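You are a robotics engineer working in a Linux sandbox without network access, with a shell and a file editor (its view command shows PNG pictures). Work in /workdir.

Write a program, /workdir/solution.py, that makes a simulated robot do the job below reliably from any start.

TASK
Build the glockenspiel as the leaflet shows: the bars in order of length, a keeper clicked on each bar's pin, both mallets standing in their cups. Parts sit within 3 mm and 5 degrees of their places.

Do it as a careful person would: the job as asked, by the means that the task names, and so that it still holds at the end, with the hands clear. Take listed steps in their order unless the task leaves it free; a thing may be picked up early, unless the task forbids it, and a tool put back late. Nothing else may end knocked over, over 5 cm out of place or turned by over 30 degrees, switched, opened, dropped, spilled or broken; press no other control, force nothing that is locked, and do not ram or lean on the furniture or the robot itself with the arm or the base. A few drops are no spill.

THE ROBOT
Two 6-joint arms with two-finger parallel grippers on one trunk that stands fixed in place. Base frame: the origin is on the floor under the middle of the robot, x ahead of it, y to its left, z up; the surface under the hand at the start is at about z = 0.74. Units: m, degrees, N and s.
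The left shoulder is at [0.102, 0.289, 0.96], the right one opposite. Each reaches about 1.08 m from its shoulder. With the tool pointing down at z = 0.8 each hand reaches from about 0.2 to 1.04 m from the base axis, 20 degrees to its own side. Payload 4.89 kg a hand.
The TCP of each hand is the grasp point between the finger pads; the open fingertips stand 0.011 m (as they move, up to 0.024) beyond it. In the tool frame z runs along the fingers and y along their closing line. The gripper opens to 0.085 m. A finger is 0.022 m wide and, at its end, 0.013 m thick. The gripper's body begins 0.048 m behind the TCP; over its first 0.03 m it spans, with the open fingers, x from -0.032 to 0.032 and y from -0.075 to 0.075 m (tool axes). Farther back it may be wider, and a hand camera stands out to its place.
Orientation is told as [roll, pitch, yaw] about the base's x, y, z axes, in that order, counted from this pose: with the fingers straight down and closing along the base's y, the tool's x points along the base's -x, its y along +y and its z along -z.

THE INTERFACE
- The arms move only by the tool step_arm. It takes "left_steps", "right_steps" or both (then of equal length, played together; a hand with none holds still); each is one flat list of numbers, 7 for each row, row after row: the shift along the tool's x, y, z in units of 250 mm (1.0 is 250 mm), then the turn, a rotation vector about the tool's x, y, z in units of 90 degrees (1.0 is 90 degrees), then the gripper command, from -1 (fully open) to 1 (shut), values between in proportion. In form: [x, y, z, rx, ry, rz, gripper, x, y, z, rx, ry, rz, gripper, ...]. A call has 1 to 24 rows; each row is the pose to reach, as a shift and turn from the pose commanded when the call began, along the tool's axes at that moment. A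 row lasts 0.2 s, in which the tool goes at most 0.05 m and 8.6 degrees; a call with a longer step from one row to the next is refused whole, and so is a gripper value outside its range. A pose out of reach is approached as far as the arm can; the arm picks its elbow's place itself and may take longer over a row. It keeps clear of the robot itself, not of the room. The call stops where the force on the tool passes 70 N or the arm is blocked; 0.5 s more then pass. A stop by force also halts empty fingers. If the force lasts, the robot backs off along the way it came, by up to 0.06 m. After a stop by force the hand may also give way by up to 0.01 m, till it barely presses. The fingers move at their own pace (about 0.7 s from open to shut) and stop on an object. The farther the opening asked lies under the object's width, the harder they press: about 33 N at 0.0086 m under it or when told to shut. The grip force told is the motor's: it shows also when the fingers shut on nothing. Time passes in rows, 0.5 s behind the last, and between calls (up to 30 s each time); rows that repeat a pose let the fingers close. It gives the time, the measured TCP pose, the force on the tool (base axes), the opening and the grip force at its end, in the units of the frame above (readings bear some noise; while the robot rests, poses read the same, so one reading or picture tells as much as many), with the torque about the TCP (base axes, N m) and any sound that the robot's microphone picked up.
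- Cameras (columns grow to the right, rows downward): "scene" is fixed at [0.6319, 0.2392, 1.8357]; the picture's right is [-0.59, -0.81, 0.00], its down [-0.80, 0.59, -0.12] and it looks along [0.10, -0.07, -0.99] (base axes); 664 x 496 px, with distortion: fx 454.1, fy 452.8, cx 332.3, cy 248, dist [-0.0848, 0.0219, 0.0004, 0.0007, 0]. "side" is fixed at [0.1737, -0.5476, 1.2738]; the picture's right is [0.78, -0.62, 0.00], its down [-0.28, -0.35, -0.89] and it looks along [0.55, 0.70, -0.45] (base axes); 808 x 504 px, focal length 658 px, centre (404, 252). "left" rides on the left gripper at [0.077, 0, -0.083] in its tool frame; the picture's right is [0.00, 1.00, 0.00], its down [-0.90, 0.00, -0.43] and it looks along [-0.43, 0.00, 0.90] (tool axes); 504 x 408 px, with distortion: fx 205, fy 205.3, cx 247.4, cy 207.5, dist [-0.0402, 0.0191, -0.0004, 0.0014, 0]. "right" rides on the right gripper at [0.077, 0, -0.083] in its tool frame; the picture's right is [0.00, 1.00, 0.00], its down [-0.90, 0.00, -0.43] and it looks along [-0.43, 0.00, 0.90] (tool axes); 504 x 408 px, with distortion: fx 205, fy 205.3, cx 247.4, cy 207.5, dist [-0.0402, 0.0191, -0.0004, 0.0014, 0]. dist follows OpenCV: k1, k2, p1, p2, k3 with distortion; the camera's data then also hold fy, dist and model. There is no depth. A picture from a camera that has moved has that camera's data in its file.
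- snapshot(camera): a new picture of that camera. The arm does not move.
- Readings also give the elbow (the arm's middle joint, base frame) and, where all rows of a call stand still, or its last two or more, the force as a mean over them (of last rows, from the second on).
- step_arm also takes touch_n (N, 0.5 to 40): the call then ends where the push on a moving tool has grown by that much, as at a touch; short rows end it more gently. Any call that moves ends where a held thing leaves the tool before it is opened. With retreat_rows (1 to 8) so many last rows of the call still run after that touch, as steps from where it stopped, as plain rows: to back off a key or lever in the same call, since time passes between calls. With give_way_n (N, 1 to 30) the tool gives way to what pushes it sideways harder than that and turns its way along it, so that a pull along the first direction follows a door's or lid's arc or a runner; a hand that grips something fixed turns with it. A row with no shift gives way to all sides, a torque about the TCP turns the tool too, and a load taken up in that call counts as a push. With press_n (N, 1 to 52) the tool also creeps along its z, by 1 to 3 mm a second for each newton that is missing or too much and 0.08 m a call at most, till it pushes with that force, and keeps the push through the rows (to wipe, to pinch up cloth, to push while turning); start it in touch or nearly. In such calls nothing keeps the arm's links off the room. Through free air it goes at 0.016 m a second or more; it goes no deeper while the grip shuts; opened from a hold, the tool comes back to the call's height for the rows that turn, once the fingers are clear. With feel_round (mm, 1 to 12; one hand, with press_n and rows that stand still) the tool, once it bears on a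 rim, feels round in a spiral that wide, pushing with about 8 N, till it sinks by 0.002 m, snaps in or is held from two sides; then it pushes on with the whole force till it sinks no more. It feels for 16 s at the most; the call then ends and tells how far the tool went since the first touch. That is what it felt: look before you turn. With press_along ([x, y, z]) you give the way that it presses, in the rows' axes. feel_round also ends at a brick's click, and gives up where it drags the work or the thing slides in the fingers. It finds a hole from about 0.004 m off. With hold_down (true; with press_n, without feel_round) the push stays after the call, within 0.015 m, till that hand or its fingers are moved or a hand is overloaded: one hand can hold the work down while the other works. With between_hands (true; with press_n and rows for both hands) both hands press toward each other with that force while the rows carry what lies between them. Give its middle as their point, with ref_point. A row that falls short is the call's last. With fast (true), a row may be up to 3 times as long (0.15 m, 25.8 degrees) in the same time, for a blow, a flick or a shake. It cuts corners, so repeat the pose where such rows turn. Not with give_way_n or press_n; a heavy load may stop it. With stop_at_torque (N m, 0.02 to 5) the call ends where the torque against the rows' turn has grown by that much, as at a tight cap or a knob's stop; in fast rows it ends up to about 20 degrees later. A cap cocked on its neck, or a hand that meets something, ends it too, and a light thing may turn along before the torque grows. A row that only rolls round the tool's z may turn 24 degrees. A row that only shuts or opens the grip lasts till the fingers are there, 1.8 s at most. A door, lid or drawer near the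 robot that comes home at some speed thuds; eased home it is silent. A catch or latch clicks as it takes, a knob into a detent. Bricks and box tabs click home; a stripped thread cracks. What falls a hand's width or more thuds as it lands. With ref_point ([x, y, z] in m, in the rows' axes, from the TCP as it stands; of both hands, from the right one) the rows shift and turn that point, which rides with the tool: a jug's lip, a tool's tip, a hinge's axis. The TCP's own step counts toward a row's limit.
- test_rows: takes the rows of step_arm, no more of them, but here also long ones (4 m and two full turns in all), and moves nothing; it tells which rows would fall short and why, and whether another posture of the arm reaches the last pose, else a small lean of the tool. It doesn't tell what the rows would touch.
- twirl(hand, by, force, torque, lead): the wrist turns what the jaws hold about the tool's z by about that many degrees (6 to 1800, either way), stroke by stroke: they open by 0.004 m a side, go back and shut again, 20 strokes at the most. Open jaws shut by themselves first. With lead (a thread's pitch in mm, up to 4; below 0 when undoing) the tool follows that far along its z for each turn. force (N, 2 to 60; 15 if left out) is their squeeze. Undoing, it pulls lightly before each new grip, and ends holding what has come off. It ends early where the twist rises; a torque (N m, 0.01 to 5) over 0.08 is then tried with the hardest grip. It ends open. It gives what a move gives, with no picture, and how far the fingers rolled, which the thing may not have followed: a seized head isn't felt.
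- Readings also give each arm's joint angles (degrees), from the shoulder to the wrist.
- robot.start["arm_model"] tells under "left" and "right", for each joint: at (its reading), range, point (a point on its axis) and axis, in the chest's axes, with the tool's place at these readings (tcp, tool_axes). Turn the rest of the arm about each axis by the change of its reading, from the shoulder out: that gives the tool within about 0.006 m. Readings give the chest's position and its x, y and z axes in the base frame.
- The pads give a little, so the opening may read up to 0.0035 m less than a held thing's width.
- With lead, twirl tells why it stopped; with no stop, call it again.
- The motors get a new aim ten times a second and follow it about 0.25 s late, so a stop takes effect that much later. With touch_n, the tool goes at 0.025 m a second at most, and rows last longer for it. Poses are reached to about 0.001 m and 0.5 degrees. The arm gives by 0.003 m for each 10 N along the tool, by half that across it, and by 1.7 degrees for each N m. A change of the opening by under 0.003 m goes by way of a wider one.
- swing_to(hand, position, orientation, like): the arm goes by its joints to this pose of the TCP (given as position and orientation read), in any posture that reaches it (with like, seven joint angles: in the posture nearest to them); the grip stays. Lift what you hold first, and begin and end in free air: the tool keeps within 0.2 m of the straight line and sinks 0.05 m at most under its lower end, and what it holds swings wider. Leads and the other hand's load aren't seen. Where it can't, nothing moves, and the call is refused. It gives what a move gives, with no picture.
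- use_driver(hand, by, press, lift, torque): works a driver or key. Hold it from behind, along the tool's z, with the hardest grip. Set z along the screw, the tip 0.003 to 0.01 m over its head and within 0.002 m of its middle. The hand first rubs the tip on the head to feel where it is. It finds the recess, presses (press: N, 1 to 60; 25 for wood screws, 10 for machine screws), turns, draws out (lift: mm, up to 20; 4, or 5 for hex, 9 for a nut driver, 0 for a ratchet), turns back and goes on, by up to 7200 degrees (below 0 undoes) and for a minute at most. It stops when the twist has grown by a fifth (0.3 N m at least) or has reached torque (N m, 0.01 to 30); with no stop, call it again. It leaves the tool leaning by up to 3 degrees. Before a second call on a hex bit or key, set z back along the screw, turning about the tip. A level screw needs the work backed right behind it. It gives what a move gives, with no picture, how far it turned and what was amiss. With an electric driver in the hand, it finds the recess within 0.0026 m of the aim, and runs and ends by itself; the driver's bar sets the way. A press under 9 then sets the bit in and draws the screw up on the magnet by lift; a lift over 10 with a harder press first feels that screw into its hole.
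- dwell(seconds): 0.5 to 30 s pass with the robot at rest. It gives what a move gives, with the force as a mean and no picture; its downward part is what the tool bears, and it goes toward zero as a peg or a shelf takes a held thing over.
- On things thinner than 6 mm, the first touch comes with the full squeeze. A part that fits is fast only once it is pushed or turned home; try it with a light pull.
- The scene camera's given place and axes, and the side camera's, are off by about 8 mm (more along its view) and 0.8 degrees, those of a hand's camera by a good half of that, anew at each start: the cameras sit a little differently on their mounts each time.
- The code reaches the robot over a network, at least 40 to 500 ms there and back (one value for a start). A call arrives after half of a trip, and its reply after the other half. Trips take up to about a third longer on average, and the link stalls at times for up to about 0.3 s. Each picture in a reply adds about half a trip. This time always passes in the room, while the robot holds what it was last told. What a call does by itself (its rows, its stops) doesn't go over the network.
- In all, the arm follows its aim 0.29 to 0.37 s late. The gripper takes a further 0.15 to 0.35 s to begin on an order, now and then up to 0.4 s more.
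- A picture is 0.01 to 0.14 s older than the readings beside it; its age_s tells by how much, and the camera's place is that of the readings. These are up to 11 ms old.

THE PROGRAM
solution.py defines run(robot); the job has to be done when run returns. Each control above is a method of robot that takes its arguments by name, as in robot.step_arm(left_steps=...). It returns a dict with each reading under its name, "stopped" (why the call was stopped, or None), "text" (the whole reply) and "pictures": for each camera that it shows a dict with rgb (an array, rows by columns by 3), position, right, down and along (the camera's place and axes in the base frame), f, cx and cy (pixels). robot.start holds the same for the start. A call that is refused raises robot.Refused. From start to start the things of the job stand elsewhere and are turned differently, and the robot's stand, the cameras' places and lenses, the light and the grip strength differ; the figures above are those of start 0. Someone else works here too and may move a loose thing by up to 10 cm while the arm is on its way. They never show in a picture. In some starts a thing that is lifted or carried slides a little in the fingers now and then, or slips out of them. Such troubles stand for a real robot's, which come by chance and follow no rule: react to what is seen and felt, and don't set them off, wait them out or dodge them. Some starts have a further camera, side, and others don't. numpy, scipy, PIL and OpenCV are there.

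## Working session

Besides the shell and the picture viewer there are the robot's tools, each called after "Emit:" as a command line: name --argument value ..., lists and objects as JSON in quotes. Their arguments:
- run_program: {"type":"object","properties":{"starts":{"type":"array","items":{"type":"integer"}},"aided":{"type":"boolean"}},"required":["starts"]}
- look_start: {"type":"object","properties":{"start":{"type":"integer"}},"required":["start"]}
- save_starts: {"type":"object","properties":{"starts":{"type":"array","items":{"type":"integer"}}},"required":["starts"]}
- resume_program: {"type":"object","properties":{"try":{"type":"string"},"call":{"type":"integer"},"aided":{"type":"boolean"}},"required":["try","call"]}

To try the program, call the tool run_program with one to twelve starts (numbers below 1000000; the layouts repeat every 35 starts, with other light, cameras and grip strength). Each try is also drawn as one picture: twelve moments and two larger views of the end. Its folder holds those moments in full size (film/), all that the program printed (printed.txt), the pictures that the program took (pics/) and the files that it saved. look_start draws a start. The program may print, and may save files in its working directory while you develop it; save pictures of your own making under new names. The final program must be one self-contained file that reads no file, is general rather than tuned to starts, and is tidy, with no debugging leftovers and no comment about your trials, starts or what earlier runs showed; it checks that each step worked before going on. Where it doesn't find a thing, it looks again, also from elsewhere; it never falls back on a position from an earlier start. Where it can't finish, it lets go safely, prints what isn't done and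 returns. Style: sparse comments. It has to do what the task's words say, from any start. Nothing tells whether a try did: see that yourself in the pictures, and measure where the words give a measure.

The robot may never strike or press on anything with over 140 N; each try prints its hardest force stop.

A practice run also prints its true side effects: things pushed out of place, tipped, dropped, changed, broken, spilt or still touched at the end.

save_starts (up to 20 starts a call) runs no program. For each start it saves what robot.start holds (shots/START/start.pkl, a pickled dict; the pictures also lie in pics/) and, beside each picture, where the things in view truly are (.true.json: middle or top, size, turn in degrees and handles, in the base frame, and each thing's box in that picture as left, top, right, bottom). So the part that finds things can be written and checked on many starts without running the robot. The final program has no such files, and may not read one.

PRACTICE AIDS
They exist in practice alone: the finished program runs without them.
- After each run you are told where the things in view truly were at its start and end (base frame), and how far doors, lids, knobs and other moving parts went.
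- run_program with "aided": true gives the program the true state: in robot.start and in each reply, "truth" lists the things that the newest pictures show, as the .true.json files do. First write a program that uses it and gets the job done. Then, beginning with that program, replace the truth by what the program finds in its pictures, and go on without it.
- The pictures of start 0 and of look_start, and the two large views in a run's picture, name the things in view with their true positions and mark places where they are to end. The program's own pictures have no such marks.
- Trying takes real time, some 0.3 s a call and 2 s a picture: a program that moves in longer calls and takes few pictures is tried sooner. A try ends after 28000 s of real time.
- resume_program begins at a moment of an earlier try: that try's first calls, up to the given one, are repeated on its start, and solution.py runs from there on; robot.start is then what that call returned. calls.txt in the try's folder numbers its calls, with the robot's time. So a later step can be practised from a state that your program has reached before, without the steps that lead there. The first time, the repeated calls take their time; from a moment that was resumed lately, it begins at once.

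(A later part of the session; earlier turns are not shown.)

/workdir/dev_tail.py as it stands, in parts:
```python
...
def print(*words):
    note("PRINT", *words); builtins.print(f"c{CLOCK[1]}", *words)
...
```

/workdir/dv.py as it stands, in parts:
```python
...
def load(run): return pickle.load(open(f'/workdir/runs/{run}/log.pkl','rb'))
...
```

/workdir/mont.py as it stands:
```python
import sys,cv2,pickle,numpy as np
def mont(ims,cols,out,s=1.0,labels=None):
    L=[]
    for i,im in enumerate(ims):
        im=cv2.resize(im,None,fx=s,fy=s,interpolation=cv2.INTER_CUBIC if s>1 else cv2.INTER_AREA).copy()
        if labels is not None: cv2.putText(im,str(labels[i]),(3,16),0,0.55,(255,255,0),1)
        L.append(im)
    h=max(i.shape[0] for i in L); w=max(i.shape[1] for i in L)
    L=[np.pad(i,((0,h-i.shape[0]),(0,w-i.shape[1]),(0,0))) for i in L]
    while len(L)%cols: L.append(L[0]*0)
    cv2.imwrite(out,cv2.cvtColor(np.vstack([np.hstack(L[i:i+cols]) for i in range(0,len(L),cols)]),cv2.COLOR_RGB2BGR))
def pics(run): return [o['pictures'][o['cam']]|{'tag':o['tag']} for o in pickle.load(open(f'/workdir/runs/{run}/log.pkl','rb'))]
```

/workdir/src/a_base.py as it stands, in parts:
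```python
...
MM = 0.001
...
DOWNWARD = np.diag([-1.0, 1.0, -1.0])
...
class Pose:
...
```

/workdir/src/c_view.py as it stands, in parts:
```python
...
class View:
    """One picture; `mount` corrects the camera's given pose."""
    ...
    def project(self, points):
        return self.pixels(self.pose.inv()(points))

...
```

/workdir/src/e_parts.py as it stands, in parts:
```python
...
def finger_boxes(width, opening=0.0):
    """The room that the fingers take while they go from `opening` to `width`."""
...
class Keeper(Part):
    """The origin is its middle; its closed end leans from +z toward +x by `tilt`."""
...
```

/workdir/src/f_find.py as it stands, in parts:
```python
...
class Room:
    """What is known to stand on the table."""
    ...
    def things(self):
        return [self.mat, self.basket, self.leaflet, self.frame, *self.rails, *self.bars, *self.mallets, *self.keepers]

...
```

```bash
cd /workdir; cut -c1-230 runs/015_start17/notes.txt | sed -n 1,75p
```

```text
c17 t30 v8 calibrated right [52 0.158 [0. 0. 0. 0. 0. 0.]] [ 0. -0.  0.]
c34 t70 v16 calibrated left [29 0.1178 [0. 0. 0. 0. 0. 0.]] [ 0. -0. -0.]
c34 t70 v16 survey [[basket 1.33]] 8
c34 t70 v16 plan red rail left 0 <[  0.  -41.4  28.3] [90. 10.  0.]>
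c37 t90 v17 pre red rail 0.8607 <[-0.   0.3  0. ] [0. 0. 0.]>
c40 t94 v17 took 0.0163 <[-1.2 -0.  -0.5] [ 0. -0.  0.]>
c42 t97 v18 held [[0.8788 0.6076 96 [ 0.24 -0.14  0.01] [-0.    0.03  0.19]] [0.8749 0.6747 97 [-0.47 -0.17  2.62] [-0.    1.29  0.21]]]
c43 t98 v18 steady <[  2.2  -0.2 -12.8] [ 0.2 -0.1  0.2]>
c44 t100 v18 lowered 0.001232 [0.8 2.2 1.2] 0
c48 t107 v19 confirm red rail 0.9154 202 [-0.49 -0.84  0.29] [ 0.05 -0.27 -0.14]
c48 t107 v19 plan green rail left 0 <[  0.  -41.4  28.3] [90. 10.  0.]>
c50 t111 v20 pre green rail 0.857 <[0.2 0.4 0. ] [0. 0. 0.]>
c53 t115 v20 took 0.0159 <[-0.7  0.   0.3] [ 0. -0.  0.]>
c55 t119 v21 held [[0.8111 0.606 88 [-0.16 -0.26  0.01] [0.   0.01 0.03]] [0.8072 0.6197 88 [-0.81 -0.38  1.94] [0.01 1.07 0.1 ]]]
c57 t121 v21 steady <[  2.2  -0.1 -10.8] [-0.1  0.1 -0.3]>
c58 t123 v21 lowered 0.0007639 [ 0.1 -0.5  1.2] 0
c62 t130 v22 confirm green rail 0.9171 190 [-0.22  0.56  0.39] [ 0.04 -0.32  0.02]
c62 t130 v22 plan red bar left 0 <[ 0.   0.  19.3] [0. 0. 0.]>
c64 t133 v23 pre red bar 0.931 <[ 0.3 -0.   0. ] [0. 0. 0.]>
c67 t137 v23 took 0.0262 <[0.2 0.  0.1] [ 0.  -0.2  0. ]>
c69 t143 v24 held [[0.8361 0.6147 58 [ 0.44 -0.13  0.18] [ 0.    0.04 -0.04]] [0.9365 0.8313 60 [-0.29 -0.17  1.6 ] [0.01 0.01 0.03]]]
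c70 t144 v24 steady <[  0.2  -0.3 -16.2] [0.1 0.  0.1]>
c71 t146 v24 lowered -0.0004983 [-0.3  1.6 -0.9] 0
c74 t148 v25 confirm red bar 0.9268 79 [ 0.15  0.06 -0.24] [ 0.06 -0.07 -0.32]
c74 t148 v25 plan orange bar left 0 <[ 0.   0.  19.3] [0. 0. 0.]>
c76 t152 v26 pre orange bar 0.8966 <[ 0.2 -0.1  0. ] [-0.1  0.   0. ]>
c79 t156 v26 took 0.026 <[-1.   0.  -1.3] [ 0.  -0.1  0. ]>
c81 t160 v27 held [[0.9524 0.81 60 [-0.01 -0.22 -0.1 ] [ 0.01 -0.05  0.05]] [0.9365 0.8287 60 [ 0.15 -0.22 -0.1 ] [ 0.01 -0.41  0.07]]]
c83 t162 v27 steady <[ -0.3   0.2 -16.9] [-0.1 -0.   0.1]>
c84 t164 v27 lowered -0.0004981 [-0.7  0.8 -0.5] 0
c87 t167 v28 confirm orange bar 0.963 78 [0.13 0.55 0.39] [ 0.01 -0.31  0.16]
c87 t167 v28 plan yellow bar left 0 <[ 0.   0.  19.3] [0. 0. 0.]>
c89 t171 v29 pre yellow bar 0.9655 <[ 0.5 -0.2  0. ] [0.1 0.  0. ]>
c92 t175 v29 took 0.0257 <[1.2 0.  0.7] [0. 0. 0.]>
c94 t180 v30 held [[0.9245 0.8215 50 [ 0.09 -0.1   0.03] [ 0.    0.   -0.02]] [0.9434 0.8347 50 [-0.24 -0.11  0.31] [ 0.01  0.03 -0.03]]]
c96 t182 v30 steady <[  0.4   0.  -16.6] [ 0.2  0.1 -0.1]>
c97 t184 v30 lowered 0.001272 [-0.4 -0.1 -0.9] 0
c100 t188 v31 confirm yellow bar 0.9634 79 [ 0.43 -0.25  0.27] [-0.03 -0.12 -0.21]
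c100 t188 v31 plan green bar left 0 <[ 0.   0.  19.3] [0. 0. 0.]>
c102 t191 v32 pre green bar 0.9425 <[0.1 0.1 0. ] [0.1 0.  0. ]>
c105 t195 v32 took 0.0259 <[ 1.   0.  -0.3] [ 0.  -0.2  0. ]>
c107 t199 v33 held [[0.9455 0.8286 52 [-0.39 -0.11 -0.01] [ 0.   -0.02  0.02]] [0.9455 0.8482 52 [-0.65 -0.12  0.33] [ 0.01 -0.18  0.02]]]
c110 t202 v33 steady <[ -0.1   0.5 -17. ] [ 0.3 -0.1 -0.3]>
c111 t204 v33 lowered -0.0009937 [-0.8 -0.1 -0.8] 0
c114 t206 v34 confirm green bar 0.939 79 [-0.51  0.26 -0.17] [-0.09 -0.06 -0.25]
c114 t206 v34 plan teal bar right 4 <[ 0.   0.  19.3] [0. 0. 0.]>
c117 t214 v35 pre teal bar 0.962 <[ 0. -0.  0.] [-0.1  0.   0. ]>
c120 t217 v35 took 0.0263 <[ 0.1  0.  -0.8] [ 0.  -0.1  0. ]>
c122 t222 v36 held [[0.9531 0.6089 61 [-0.27  0.04 -0.02] [-0.    0.06  0.09]] [0.9538 0.7516 62 [-1.12  0.04 -0.4 ] [-0.   0.9  0.1]]]
c123 t223 v36 steady <[ -0.2   0.  -17. ] [0.2 0.2 0. ]>
c124 t225 v36 lowered 0.0004178 [0.8 0.6 0.5] 0
c127 t228 v37 confirm teal bar 0.96 72 [-0.19 -0.48  1.53] [0.07 0.62 0.41]
c127 t228 v37 plan blue bar right 0 <[ 0.   0.  19.3] [0. 0. 0.]>
c129 t231 v38 pre blue bar 0.9108 <[ 0.2 -0.1  0. ] [0.1 0.  0. ]>
c132 t236 v38 took 0.0264 <[ 1.   0.  -1.6] [ 0.  -0.4  0. ]>
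c133 t238 v38 STOP stopped in row 9 (right hand): the held thing left the tool; the commanded pose is now the measured one
c133 t238 v38 PRINT lay_bar: the right hand was stopped on its way: stopped in row 9 (right hand): the held thing left the tool; the commanded pose is now the measured one
c134 t242 v38 PRINT lay_bar: the blue bar slipped out
c164 t295 v51 found blue bar False <[ 798.5 -131.7  767. ] [1.7 0.  0. ]>
c164 t295 v51 plan blue bar right 7.75 <[19.4  0.  20.7] [ 0. 12.  0.]>
c166 t299 v52 pre blue bar 0.9655 <[-0.1 -0.   0. ] [-0.  0.  0.]>
c169 t303 v52 took 0.0261 <[0.8 0.  0.5] [ 0. -0.  0.]>
c171 t307 v53 held [[0.9178 0.6626 70 [ 0.64 -0.18 -0.04] [ 0.01  0.05 -0.23]] [0.9178 0.7403 70 [ 0.41 -0.2  -0.44] [ 0.02  0.7  -0.27]]]
c172 t308 v53 steady <[  3.1   0.1 -17.6] [ 0.1  0.  -0.2]>
c173 t310 v53 lowered -0.0002304 [-0.4  0.4 -0.8] 0
c176 t313 v54 confirm blue bar 0.9487 75 [ 1.12 -0.65  0.08] [-0.02  0.22 -0.29]
c176 t313 v54 plan purple bar right 0 <[ 0.   0.  19.3] [0. 0. 0.]>
c178 t315 v55 pre purple bar 0.8861 <[-0.1 -0.2  0. ] [-0.1  0.   0. ]>
c181 t320 v55 took 0.026 <[-0.   0.  -1.8] [ 0.  -0.1  0. ]>
c183 t324 v56 held [[0.9355 0.7015 59 [-0.71 -0.2  -0.08] [0.   0.   0.02]] [0.9516 0.7652 59 [-1.49 -0.22 -0.32] [0.01 0.67 0.01]]]
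c184 t325 v56 steady <[  0.   -0.7 -16.8] [-0.1  0.2 -0.1]>
c185 t326 v56 lowered -0.0007233 [ 0.  -0.2 -0.5] 0
c188 t329 v57 confirm purple bar 0.96 72 [-0.71  0.62  1.21] [ 0.04  0.58 -0.23]
c188 t329 v57 plan white bar right 0 <[ 0.   0.  19.3] [0. 0. 0.]>
c190 t332 v58 pre white bar 0.962 <[ 0.3 -0.2  0. ] [0. 0. 0.]>
```

```bash
cd /workdir; cut -c1-250 runs/015_start17/notes.txt | sed -n '80,$p' | grep -v -e ' pre ' -e ' took ' | head -90; python3 - <<'EOF'
import pickle
L=pickle.load(open('/workdir/runs/015_start17/log.pkl','rb'))
print(L[62]['truth'][-4:])
EOF
```

```text
c200 t347 v60 confirm white bar 0.96 72 [ 0.08 -0.11  2.37] [ 0.03 -0.06 -0.33]
c205 t360 v62 keeper True <[748.6 185.9 758. ] [0. 0. 0.]> [[0.83 180 0] [0.83 0 0] [0.49 90 -46] [0.48 135 -49] [0.45 90 137]] 0.9344
c205 t360 v62 stage left 48.38 <[756.4 188.  780.3] [-165.  -10.    0.]> <[848.5 130.2 777.2] [90. 54.  0.]>
c221 t428 v65 keeper True <[847.1 116.6 758.5] [90.1  0.   0. ]> [[0.76 90 90] [0.65 90 -91] [0.59 135 73] [0.58 135 69] [0.55 45 -106]] 0.9403
c221 t428 v65 stage left 17.56 <[847.1 124.5 780.3] [-89.9 -10.    0. ]> <[848.5 131.7 775.1] [90. 61. -0.]>
c235 t469 v68 keeper True <[848.4 115.  758. ] [0. 0. 0.]> [[0.82 180 0] [0.82 0 0] [0.48 90 -43] [0.48 90 45] [0.48 90 135]] 0.9552
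c235 t469 v68 stage left 43.81 <[844.4 115.  778.8] [0. 0. 0.]> <[848.5 129.9 775.1] [90. 61.  0.]>
c249 t527 v71 keeper True <[743.5  57.  758. ] [0. 0. 0.]> [[0.8 180 0] [0.8 0 0] [0.5 90 -44] [0.49 90 46] [0.47 90 137]] 0.9552
c249 t527 v71 stage left 44.63 <[739.5  57.  778.8] [0. 0. 0.]> <[848.5  69.9 775.1] [90. 61.  0.]>
c263 t585 v74 keeper True <[842.6  58.8 758.5] [88.7  0.   0. ]> [[0.84 90 89] [0.73 90 -91] [0.57 45 103] [0.57 135 70] [0.57 45 107]] 0.9552
c263 t585 v74 stage left 18.4 <[842.8  66.7 780.3] [-91.3 -10.    0. ]> <[848.5  71.7 775.1] [90. 61. -0.]>
c277 t626 v77 keeper True <[847.3  56.8 758. ] [0. 0. 0.]> [[0.85 180 0] [0.84 0 0] [0.47 90 46] [0.46 90 -45] [0.43 90 -133]] 0.9552
c277 t626 v77 stage left 44.62 <[843.3  56.8 778.8] [0. 0. 0.]> <[848.5  69.9 775.1] [90. 61.  0.]>
c287 t674 v78 PRINT click_keeper: a keeper does not stand up
c291 t684 v80 keeper True <[898.8 182.8 758. ] [0. 0. 0.]> [[0.85 180 0] [0.84 0 0] [0.47 90 -48] [0.46 90 49] [0.42 90 -133]] 0.9552
c291 t684 v80 stage left 44.72 <[894.8 182.8 778.8] [0. 0. 0.]> <[848.6 189.9 775.1] [90. 61.  0.]>
c305 t742 v83 keeper True <[854.2 178.2 758.5] [86.3  0.   0. ]> [[0.84 90 86] [0.71 90 -94] [0.58 45 110] [0.58 45 107] [0.56 135 69]] 0.9552
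c305 t742 v83 stage left 18.51 <[854.7 186.1 780.3] [-93.7 -10.    0. ]> <[848.6 191.7 775.1] [90. 61. -0.]>
c319 t784 v86 keeper True <[847.9 177.5 758. ] [0. 0. 0.]> [[0.85 180 0] [0.85 0 0] [0.48 90 47] [0.48 90 -42] [0.45 90 -127]] 0.9552
c319 t784 v86 stage left 44.72 <[843.9 177.5 778.8] [0. 0. 0.]> <[848.6 189.9 775.1] [90. 61.  0.]>
c333 t842 v89 keeper True <[910.6  50.8 758. ] [0. 0. 0.]> [[0.88 180 0] [0.88 0 0] [0.57 90 135] [0.54 90 -141] [0.54 90 -47]] 0.9552
c333 t842 v89 stage left 47.02 <[902.2  50.8 781.1] [  0. -20.   0.]> <[806.8 156.  778.8] [45. 45.  0.]>
c346 t897 v92 keeper True <[794.7 146.6 758.5] [47.3  0.   0. ]> [[0.73 90 47] [0.63 90 -135] [0.55 180 0] [0.55 0 0] [0.5 90 133]] 0.9403
c346 t897 v92 stage left 19.9 <[800.1 152.4 780.3] [-132.7  -10.     0. ]> <[848.6 251.7 775.1] [90. 61. -0.]>
c351 t920 v93 PRINT click_keeper: the fingers met something at the keeper
c355 t929 v95 keeper True <[794.6 146.5 758.5] [47.6  0.   0. ]> [[0.76 90 48] [0.59 90 -133] [0.5 0 0] [0.5 180 0] [0.43 90 -45]] 0.9254
c355 t929 v95 stage left 19.9 <[799.9 152.3 780.3] [-132.4  -10.     0. ]> <[848.6 251.7 775.1] [90. 61. -0.]>
c361 t955 v96 PRINT click_keeper: the fingers met something at the keeper
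c365 t966 v98 keeper True <[923.  230.6 746. ] [0. 0. 0.]> [[0.84 0 0] [0.83 180 0] [0.63 90 48] [0.55 90 -133] [0.52 90 -40]] 0.9048
c365 t966 v98 plan keeper left 5 <[930.  230.6 766.8] [0. 0. 0.]> <[702.  310.7 830.8] [90.  0.  0.]>
c373 t980 v100 steady [0.49 0.15 7.8 ]
c374 t983 v100 heard: snap
c374 t983 v100 lowered [ 0.19  0.15 -0.3 ] [0.5 0.7 0.1] True
c380 t994 v102 keeper True <[807.7 -22.3 758. ] [0. 0. 0.]> [[0.85 0 0] [0.85 180 0] [0.47 90 48] [0.46 90 -44] [0.43 90 -132]] 0.9552
c380 t994 v102 plan keeper left 1.167 <[807.7 -22.3 778.8] [75.  0.  0.]> <[700.  270.9 830.8] [90.  0.  0.]>
c390 t1011 v104 steady [-0.09  0.27  8.5 ]
c391 t1014 v104 heard: snap
c391 t1014 v104 lowered [-0.29  0.67 -1.4 ] [0.3 0.8 0.5] True
c397 t1024 v106 keeper True <[938.9 374.5 746. ] [0. 0. 0.]> [[0.88 0 0] [0.88 180 0] [0.54 90 39] [0.54 90 -135] [0.54 90 -49]] 0.9444
c397 t1024 v106 plan keeper left 8.995 <[939.9 370.7 768.3] [-75.  10.   0.]> <[698.2 241.9 832.3] [90. 10.  0.]>
c406 t1043 v108 steady [0.48 0.18 8.3 ]
c407 t1045 v108 heard: snap
c407 t1045 v108 lowered [-0.22  0.28 -0.3 ] [ 1.6 -1.5 -0.2] True
c414 t1059 v110 keeper True <[1012.7  314.9  746. ] [0. 0. 0.]> [[0.87 0 0] [0.86 180 0] [0.6 90 -145] [0.59 90 35] [0.53 90 -155]] 0.9552
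c414 t1059 v110 plan keeper left 21.59 <[1012.1  315.6  769.1] [-45. -20.   0.]> <[696.2 204.  833.1] [ 90. -20.   0.]>
c425 t1083 v112 steady [-1.15 -0.04  8.4 ]
c426 t1085 v112 heard: snap
c426 t1085 v112 lowered [ 0.05  0.06 -0.5 ] [0.3 2.2 3.3] True
c432 t1096 v114 keeper True <[794.5 146.7 758.5] [47.3  0.   0. ]> [[0.73 90 47] [0.59 90 -134] [0.51 180 0] [0.51 0 0] [0.44 90 -46]] 0.9552
c432 t1096 v114 stage left 19.9 <[799.9 152.5 780.3] [-132.7  -10.     0. ]> <[848.6 251.7 775.1] [90. 61. -0.]>
c437 t1123 v115 PRINT click_keeper: the fingers met something at the keeper
c441 t1132 v117 keeper True <[794.6 146.6 758.5] [47.3  0.   0. ]> [[0.78 90 47] [0.59 90 -134] [0.51 180 0] [0.51 0 0] [0.43 90 136]] 0.9552
c441 t1132 v117 stage left 19.9 <[800.  152.4 780.3] [-132.7  -10.     0. ]> <[848.6 251.7 775.1] [90. 61. -0.]>
c447 t1159 v118 PRINT click_keeper: the fingers met something at the keeper
c451 t1168 v120 keeper True <[794.7 146.6 758.5] [48.  0.  0.]> [[0.76 90 48] [0.61 90 -133] [0.53 0 0] [0.53 180 0] [0.44 45 48]] 0.9552
c451 t1168 v120 stage left 19.9 <[800.  152.5 780.3] [-132.  -10.    0.]> <[848.6 251.7 775.1] [90. 61. -0.]>
c457 t1196 v121 PRINT click_keeper: the fingers met something at the keeper
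c461 t1205 v123 keeper False <[848.3 172.9 760.7] [90.  61.1 -0.2]> [[0.14 90 -90] [0.13 90 89] [0.1 90 -1] [0.09 90 179] [0.06 180 0]] 0.1729
c465 t1212 v125 keeper True <[788.5 173.1 758.5] [-145.9    0.     0. ]> [[0.85 90 -146] [0.77 90 -148] [0.6 90 37] [0.44 180 0] [0.43 0 0]] 0.9552
c465 t1212 v125 stage left 34.74 <[788.5 173.1 778.8] [-55.9   0.    0. ]> <[794.5  83.7 779.3] [0. 0. 0.]>
c478 t1251 v128 keeper True <[794.9  83.9 758.5] [-90.2   0.    0. ]> [[0.84 90 -90] [0.69 90 90] [0.57 135 -74] [0.56 135 -69] [0.56 45 -112]] 0.9552
c478 t1251 v128 stage left 18.18 <[794.9  75.9 780.3] [ 89.8 -10.    0. ]> <[821.6 221.7 775.1] [90. 61. -0.]>
c491 t1285 v131 keeper True <[821.4 205.9 758. ] [0. 0. 0.]> [[0.89 180 0] [0.89 0 0] [0.49 90 50] [0.48 90 -43] [0.45 90 135]] 0.94
c491 t1285 v131 stage left 44.42 <[817.4 205.9 778.8] [0. 0. 0.]> <[821.6 219.9 775.1] [90. 61.  0.]>
c505 t1343 v134 keeper True <[823.6 208.6 758.5] [84.7  0.   0. ]> [[0.79 90 85] [0.67 90 -96] [0.56 45 103] [0.56 45 107] [0.55 135 62]] 0.9254
c505 t1343 v134 stage left 18.24 <[824.3 216.5 780.3] [-95.3 -10.    0. ]> <[821.6 221.7 775.1] [90. 61. -0.]>
c511 t1366 v135 STOP stopped in row 18 (left hand): the held thing left the tool; the commanded pose is now the measured one
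c511 t1366 v135 PRINT click_keeper: the left hand was stopped on its way: stopped in row 18 (left hand): the held thing left the tool; the commanded pose is now the measured one
c515 t1375 v137 keeper False <[823.5 208.7 758.5] [84.7  0.   0. ]> [[0.04 90 92] [0.03 90 -89] [0.03 180 0] [0.03 0 0] [0.02 90 -46]] 0.04074
c519 t1383 v139 keeper True <[782.4 215.3 758.5] [48.2  0.   0. ]> [[0.77 90 48] [0.6 90 -132] [0.49 180 0] [0.48 0 0] [0.47 45 46]] 0.9552
c519 t1383 v139 stage left 18.64 <[787.6 221.2 780.3] [-131.8  -10.    -0. ]> <[821.6 221.7 775.1] [90. 61. -0.]>
c533 t1429 v142 keeper True <[821.1 207.6 758. ] [0. 0. 0.]> [[0.84 180 0] [0.84 0 0] [0.49 90 -43] [0.48 90 48] [0.46 90 -133]] 0.9552
c533 t1429 v142 stage left 44.42 <[817.1 207.6 778.8] [0. 0. 0.]> <[821.6 219.9 775.1] [90. 61.  0.]>
c540 t1473 v143 PRINT click_keeper: the keeper slipped out
c540 t1473 v143 PRINT click_keeper 4 is not done
[{'name': 'mallet', 'centre': [0.741, -0.347, 0.767], 'size': [0.022, 0.022, 0.202], 'yaw': -90.0, 'tilt': 90, 'foot_top_z': [0.757, 0.778]}, {'name': 'bar keeper', 'centre': [0.938, 0.376, 0.746], 'size': [0.013, 0.013, 0.012], 'yaw': 36.0, 'tilt': 0, 'foot_top_z': [0.74, 0.752]}, {'name': 'bar keeper', 'centre': [0.922, 0.231, 0.746], 'size': [0.013, 0.013, 0.012], 'yaw': -158.0, 'tilt': 0, 'foot_top_z': [0.74, 0.752]}, {'name': 'bar keeper', 'centre': [0.743, 0.058, 0.758], 'size': [0.013, 0.013, 0.012], 'yaw': -29.0, 'tilt': 0, 'foot_top_z': [0.752, 0.764]}]
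```

```bash
cd /workdir; cat >> dv.py <<'EOF'
Pose.__repr__ = lambda P: f"<{(P.p*1e3).round(1)} {Rotation.from_matrix(P.R if P.R[2,2]>0 else P.R@DOWNWARD).as_euler('ZYX',degrees=True).round(1)}>"
def rpath(n,s=None): return sorted(glob.glob(f'/workdir/runs/{n:03d}_start{"*" if s is None else s}'))[0]
_L={}
def rlog(n,s=None):
    if (n,s) not in _L: _L[n,s]=pickle.load(open(rpath(n,s)+'/log.pkl','rb'))
    return _L[n,s]
def V(n,s,i):
    """i as in the notes: the picture just taken is v{i}"""
    L=rlog(n,s); o=L[i-1]; last=[e for e in L if e['cam']==o['cam']][-1]
    p=dict(o['picture']); p['rgb']=cv2.imdecode(p['rgb'],1)
    v=View(p,Pose(*last['mount']),last['grey'],Pose(*o['tool'][:2]),finger_boxes(o['tool'][2])); v.log=o; return v
def room_at(n,s,i):
    r=Room(); o=rlog(n,s)[i-1]['room']
    for t,(name,P,tilt,fitted) in zip(r.things(),o):
        t.pose=P and Pose(*P); t.fitted=fitted
    for name,P,tilt,fitted in o[16:]:
        k=Keeper(tilt,P and Pose(*P)); k.fitted=fitted; r.keepers.append(k)
    return r
def crop(v,p,half=22,s=5,gamma=0.6,gain=1.0):
    u=v.project(np.array(p,float)); im=cv2.getRectSubPix(v.rgb,(2*half,2*half),tuple(map(float,u)))
    return cv2.resize(np.uint8(np.clip(255*(gain*im/255)**gamma,0,255)),None,fx=s,fy=s,interpolation=cv2.INTER_CUBIC)
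def img(v,gamma=0.85): return np.uint8(np.clip(255*(v.rgb/255)**gamma,0,255))
EOF
python3 - <<'EOF'
from dv import *
ims=[img(V(15,17,i)) for i in (38,39,50,52,53,54)]
mont(ims,3,'my/a.png',1,[38,39,50,52,53,54])
K=[(62,[748.6,185.9,758]),(65,[847.1,116.6,758.5]),(68,[848.4,115,758]),(71,[743.5,57,758]),(74,[842.6,58.8,758.5]),(98,[923,230.6,746]),(110,[1012.7,314.9,746]),(125,[788.5,173.1,758.5])]
mont([crop(V(15,17,i-j),np.array(p)*MM) for j in (1,0) for i,p in K],8,'my/b.png',1)
EOF
```

```text
(no output)
```

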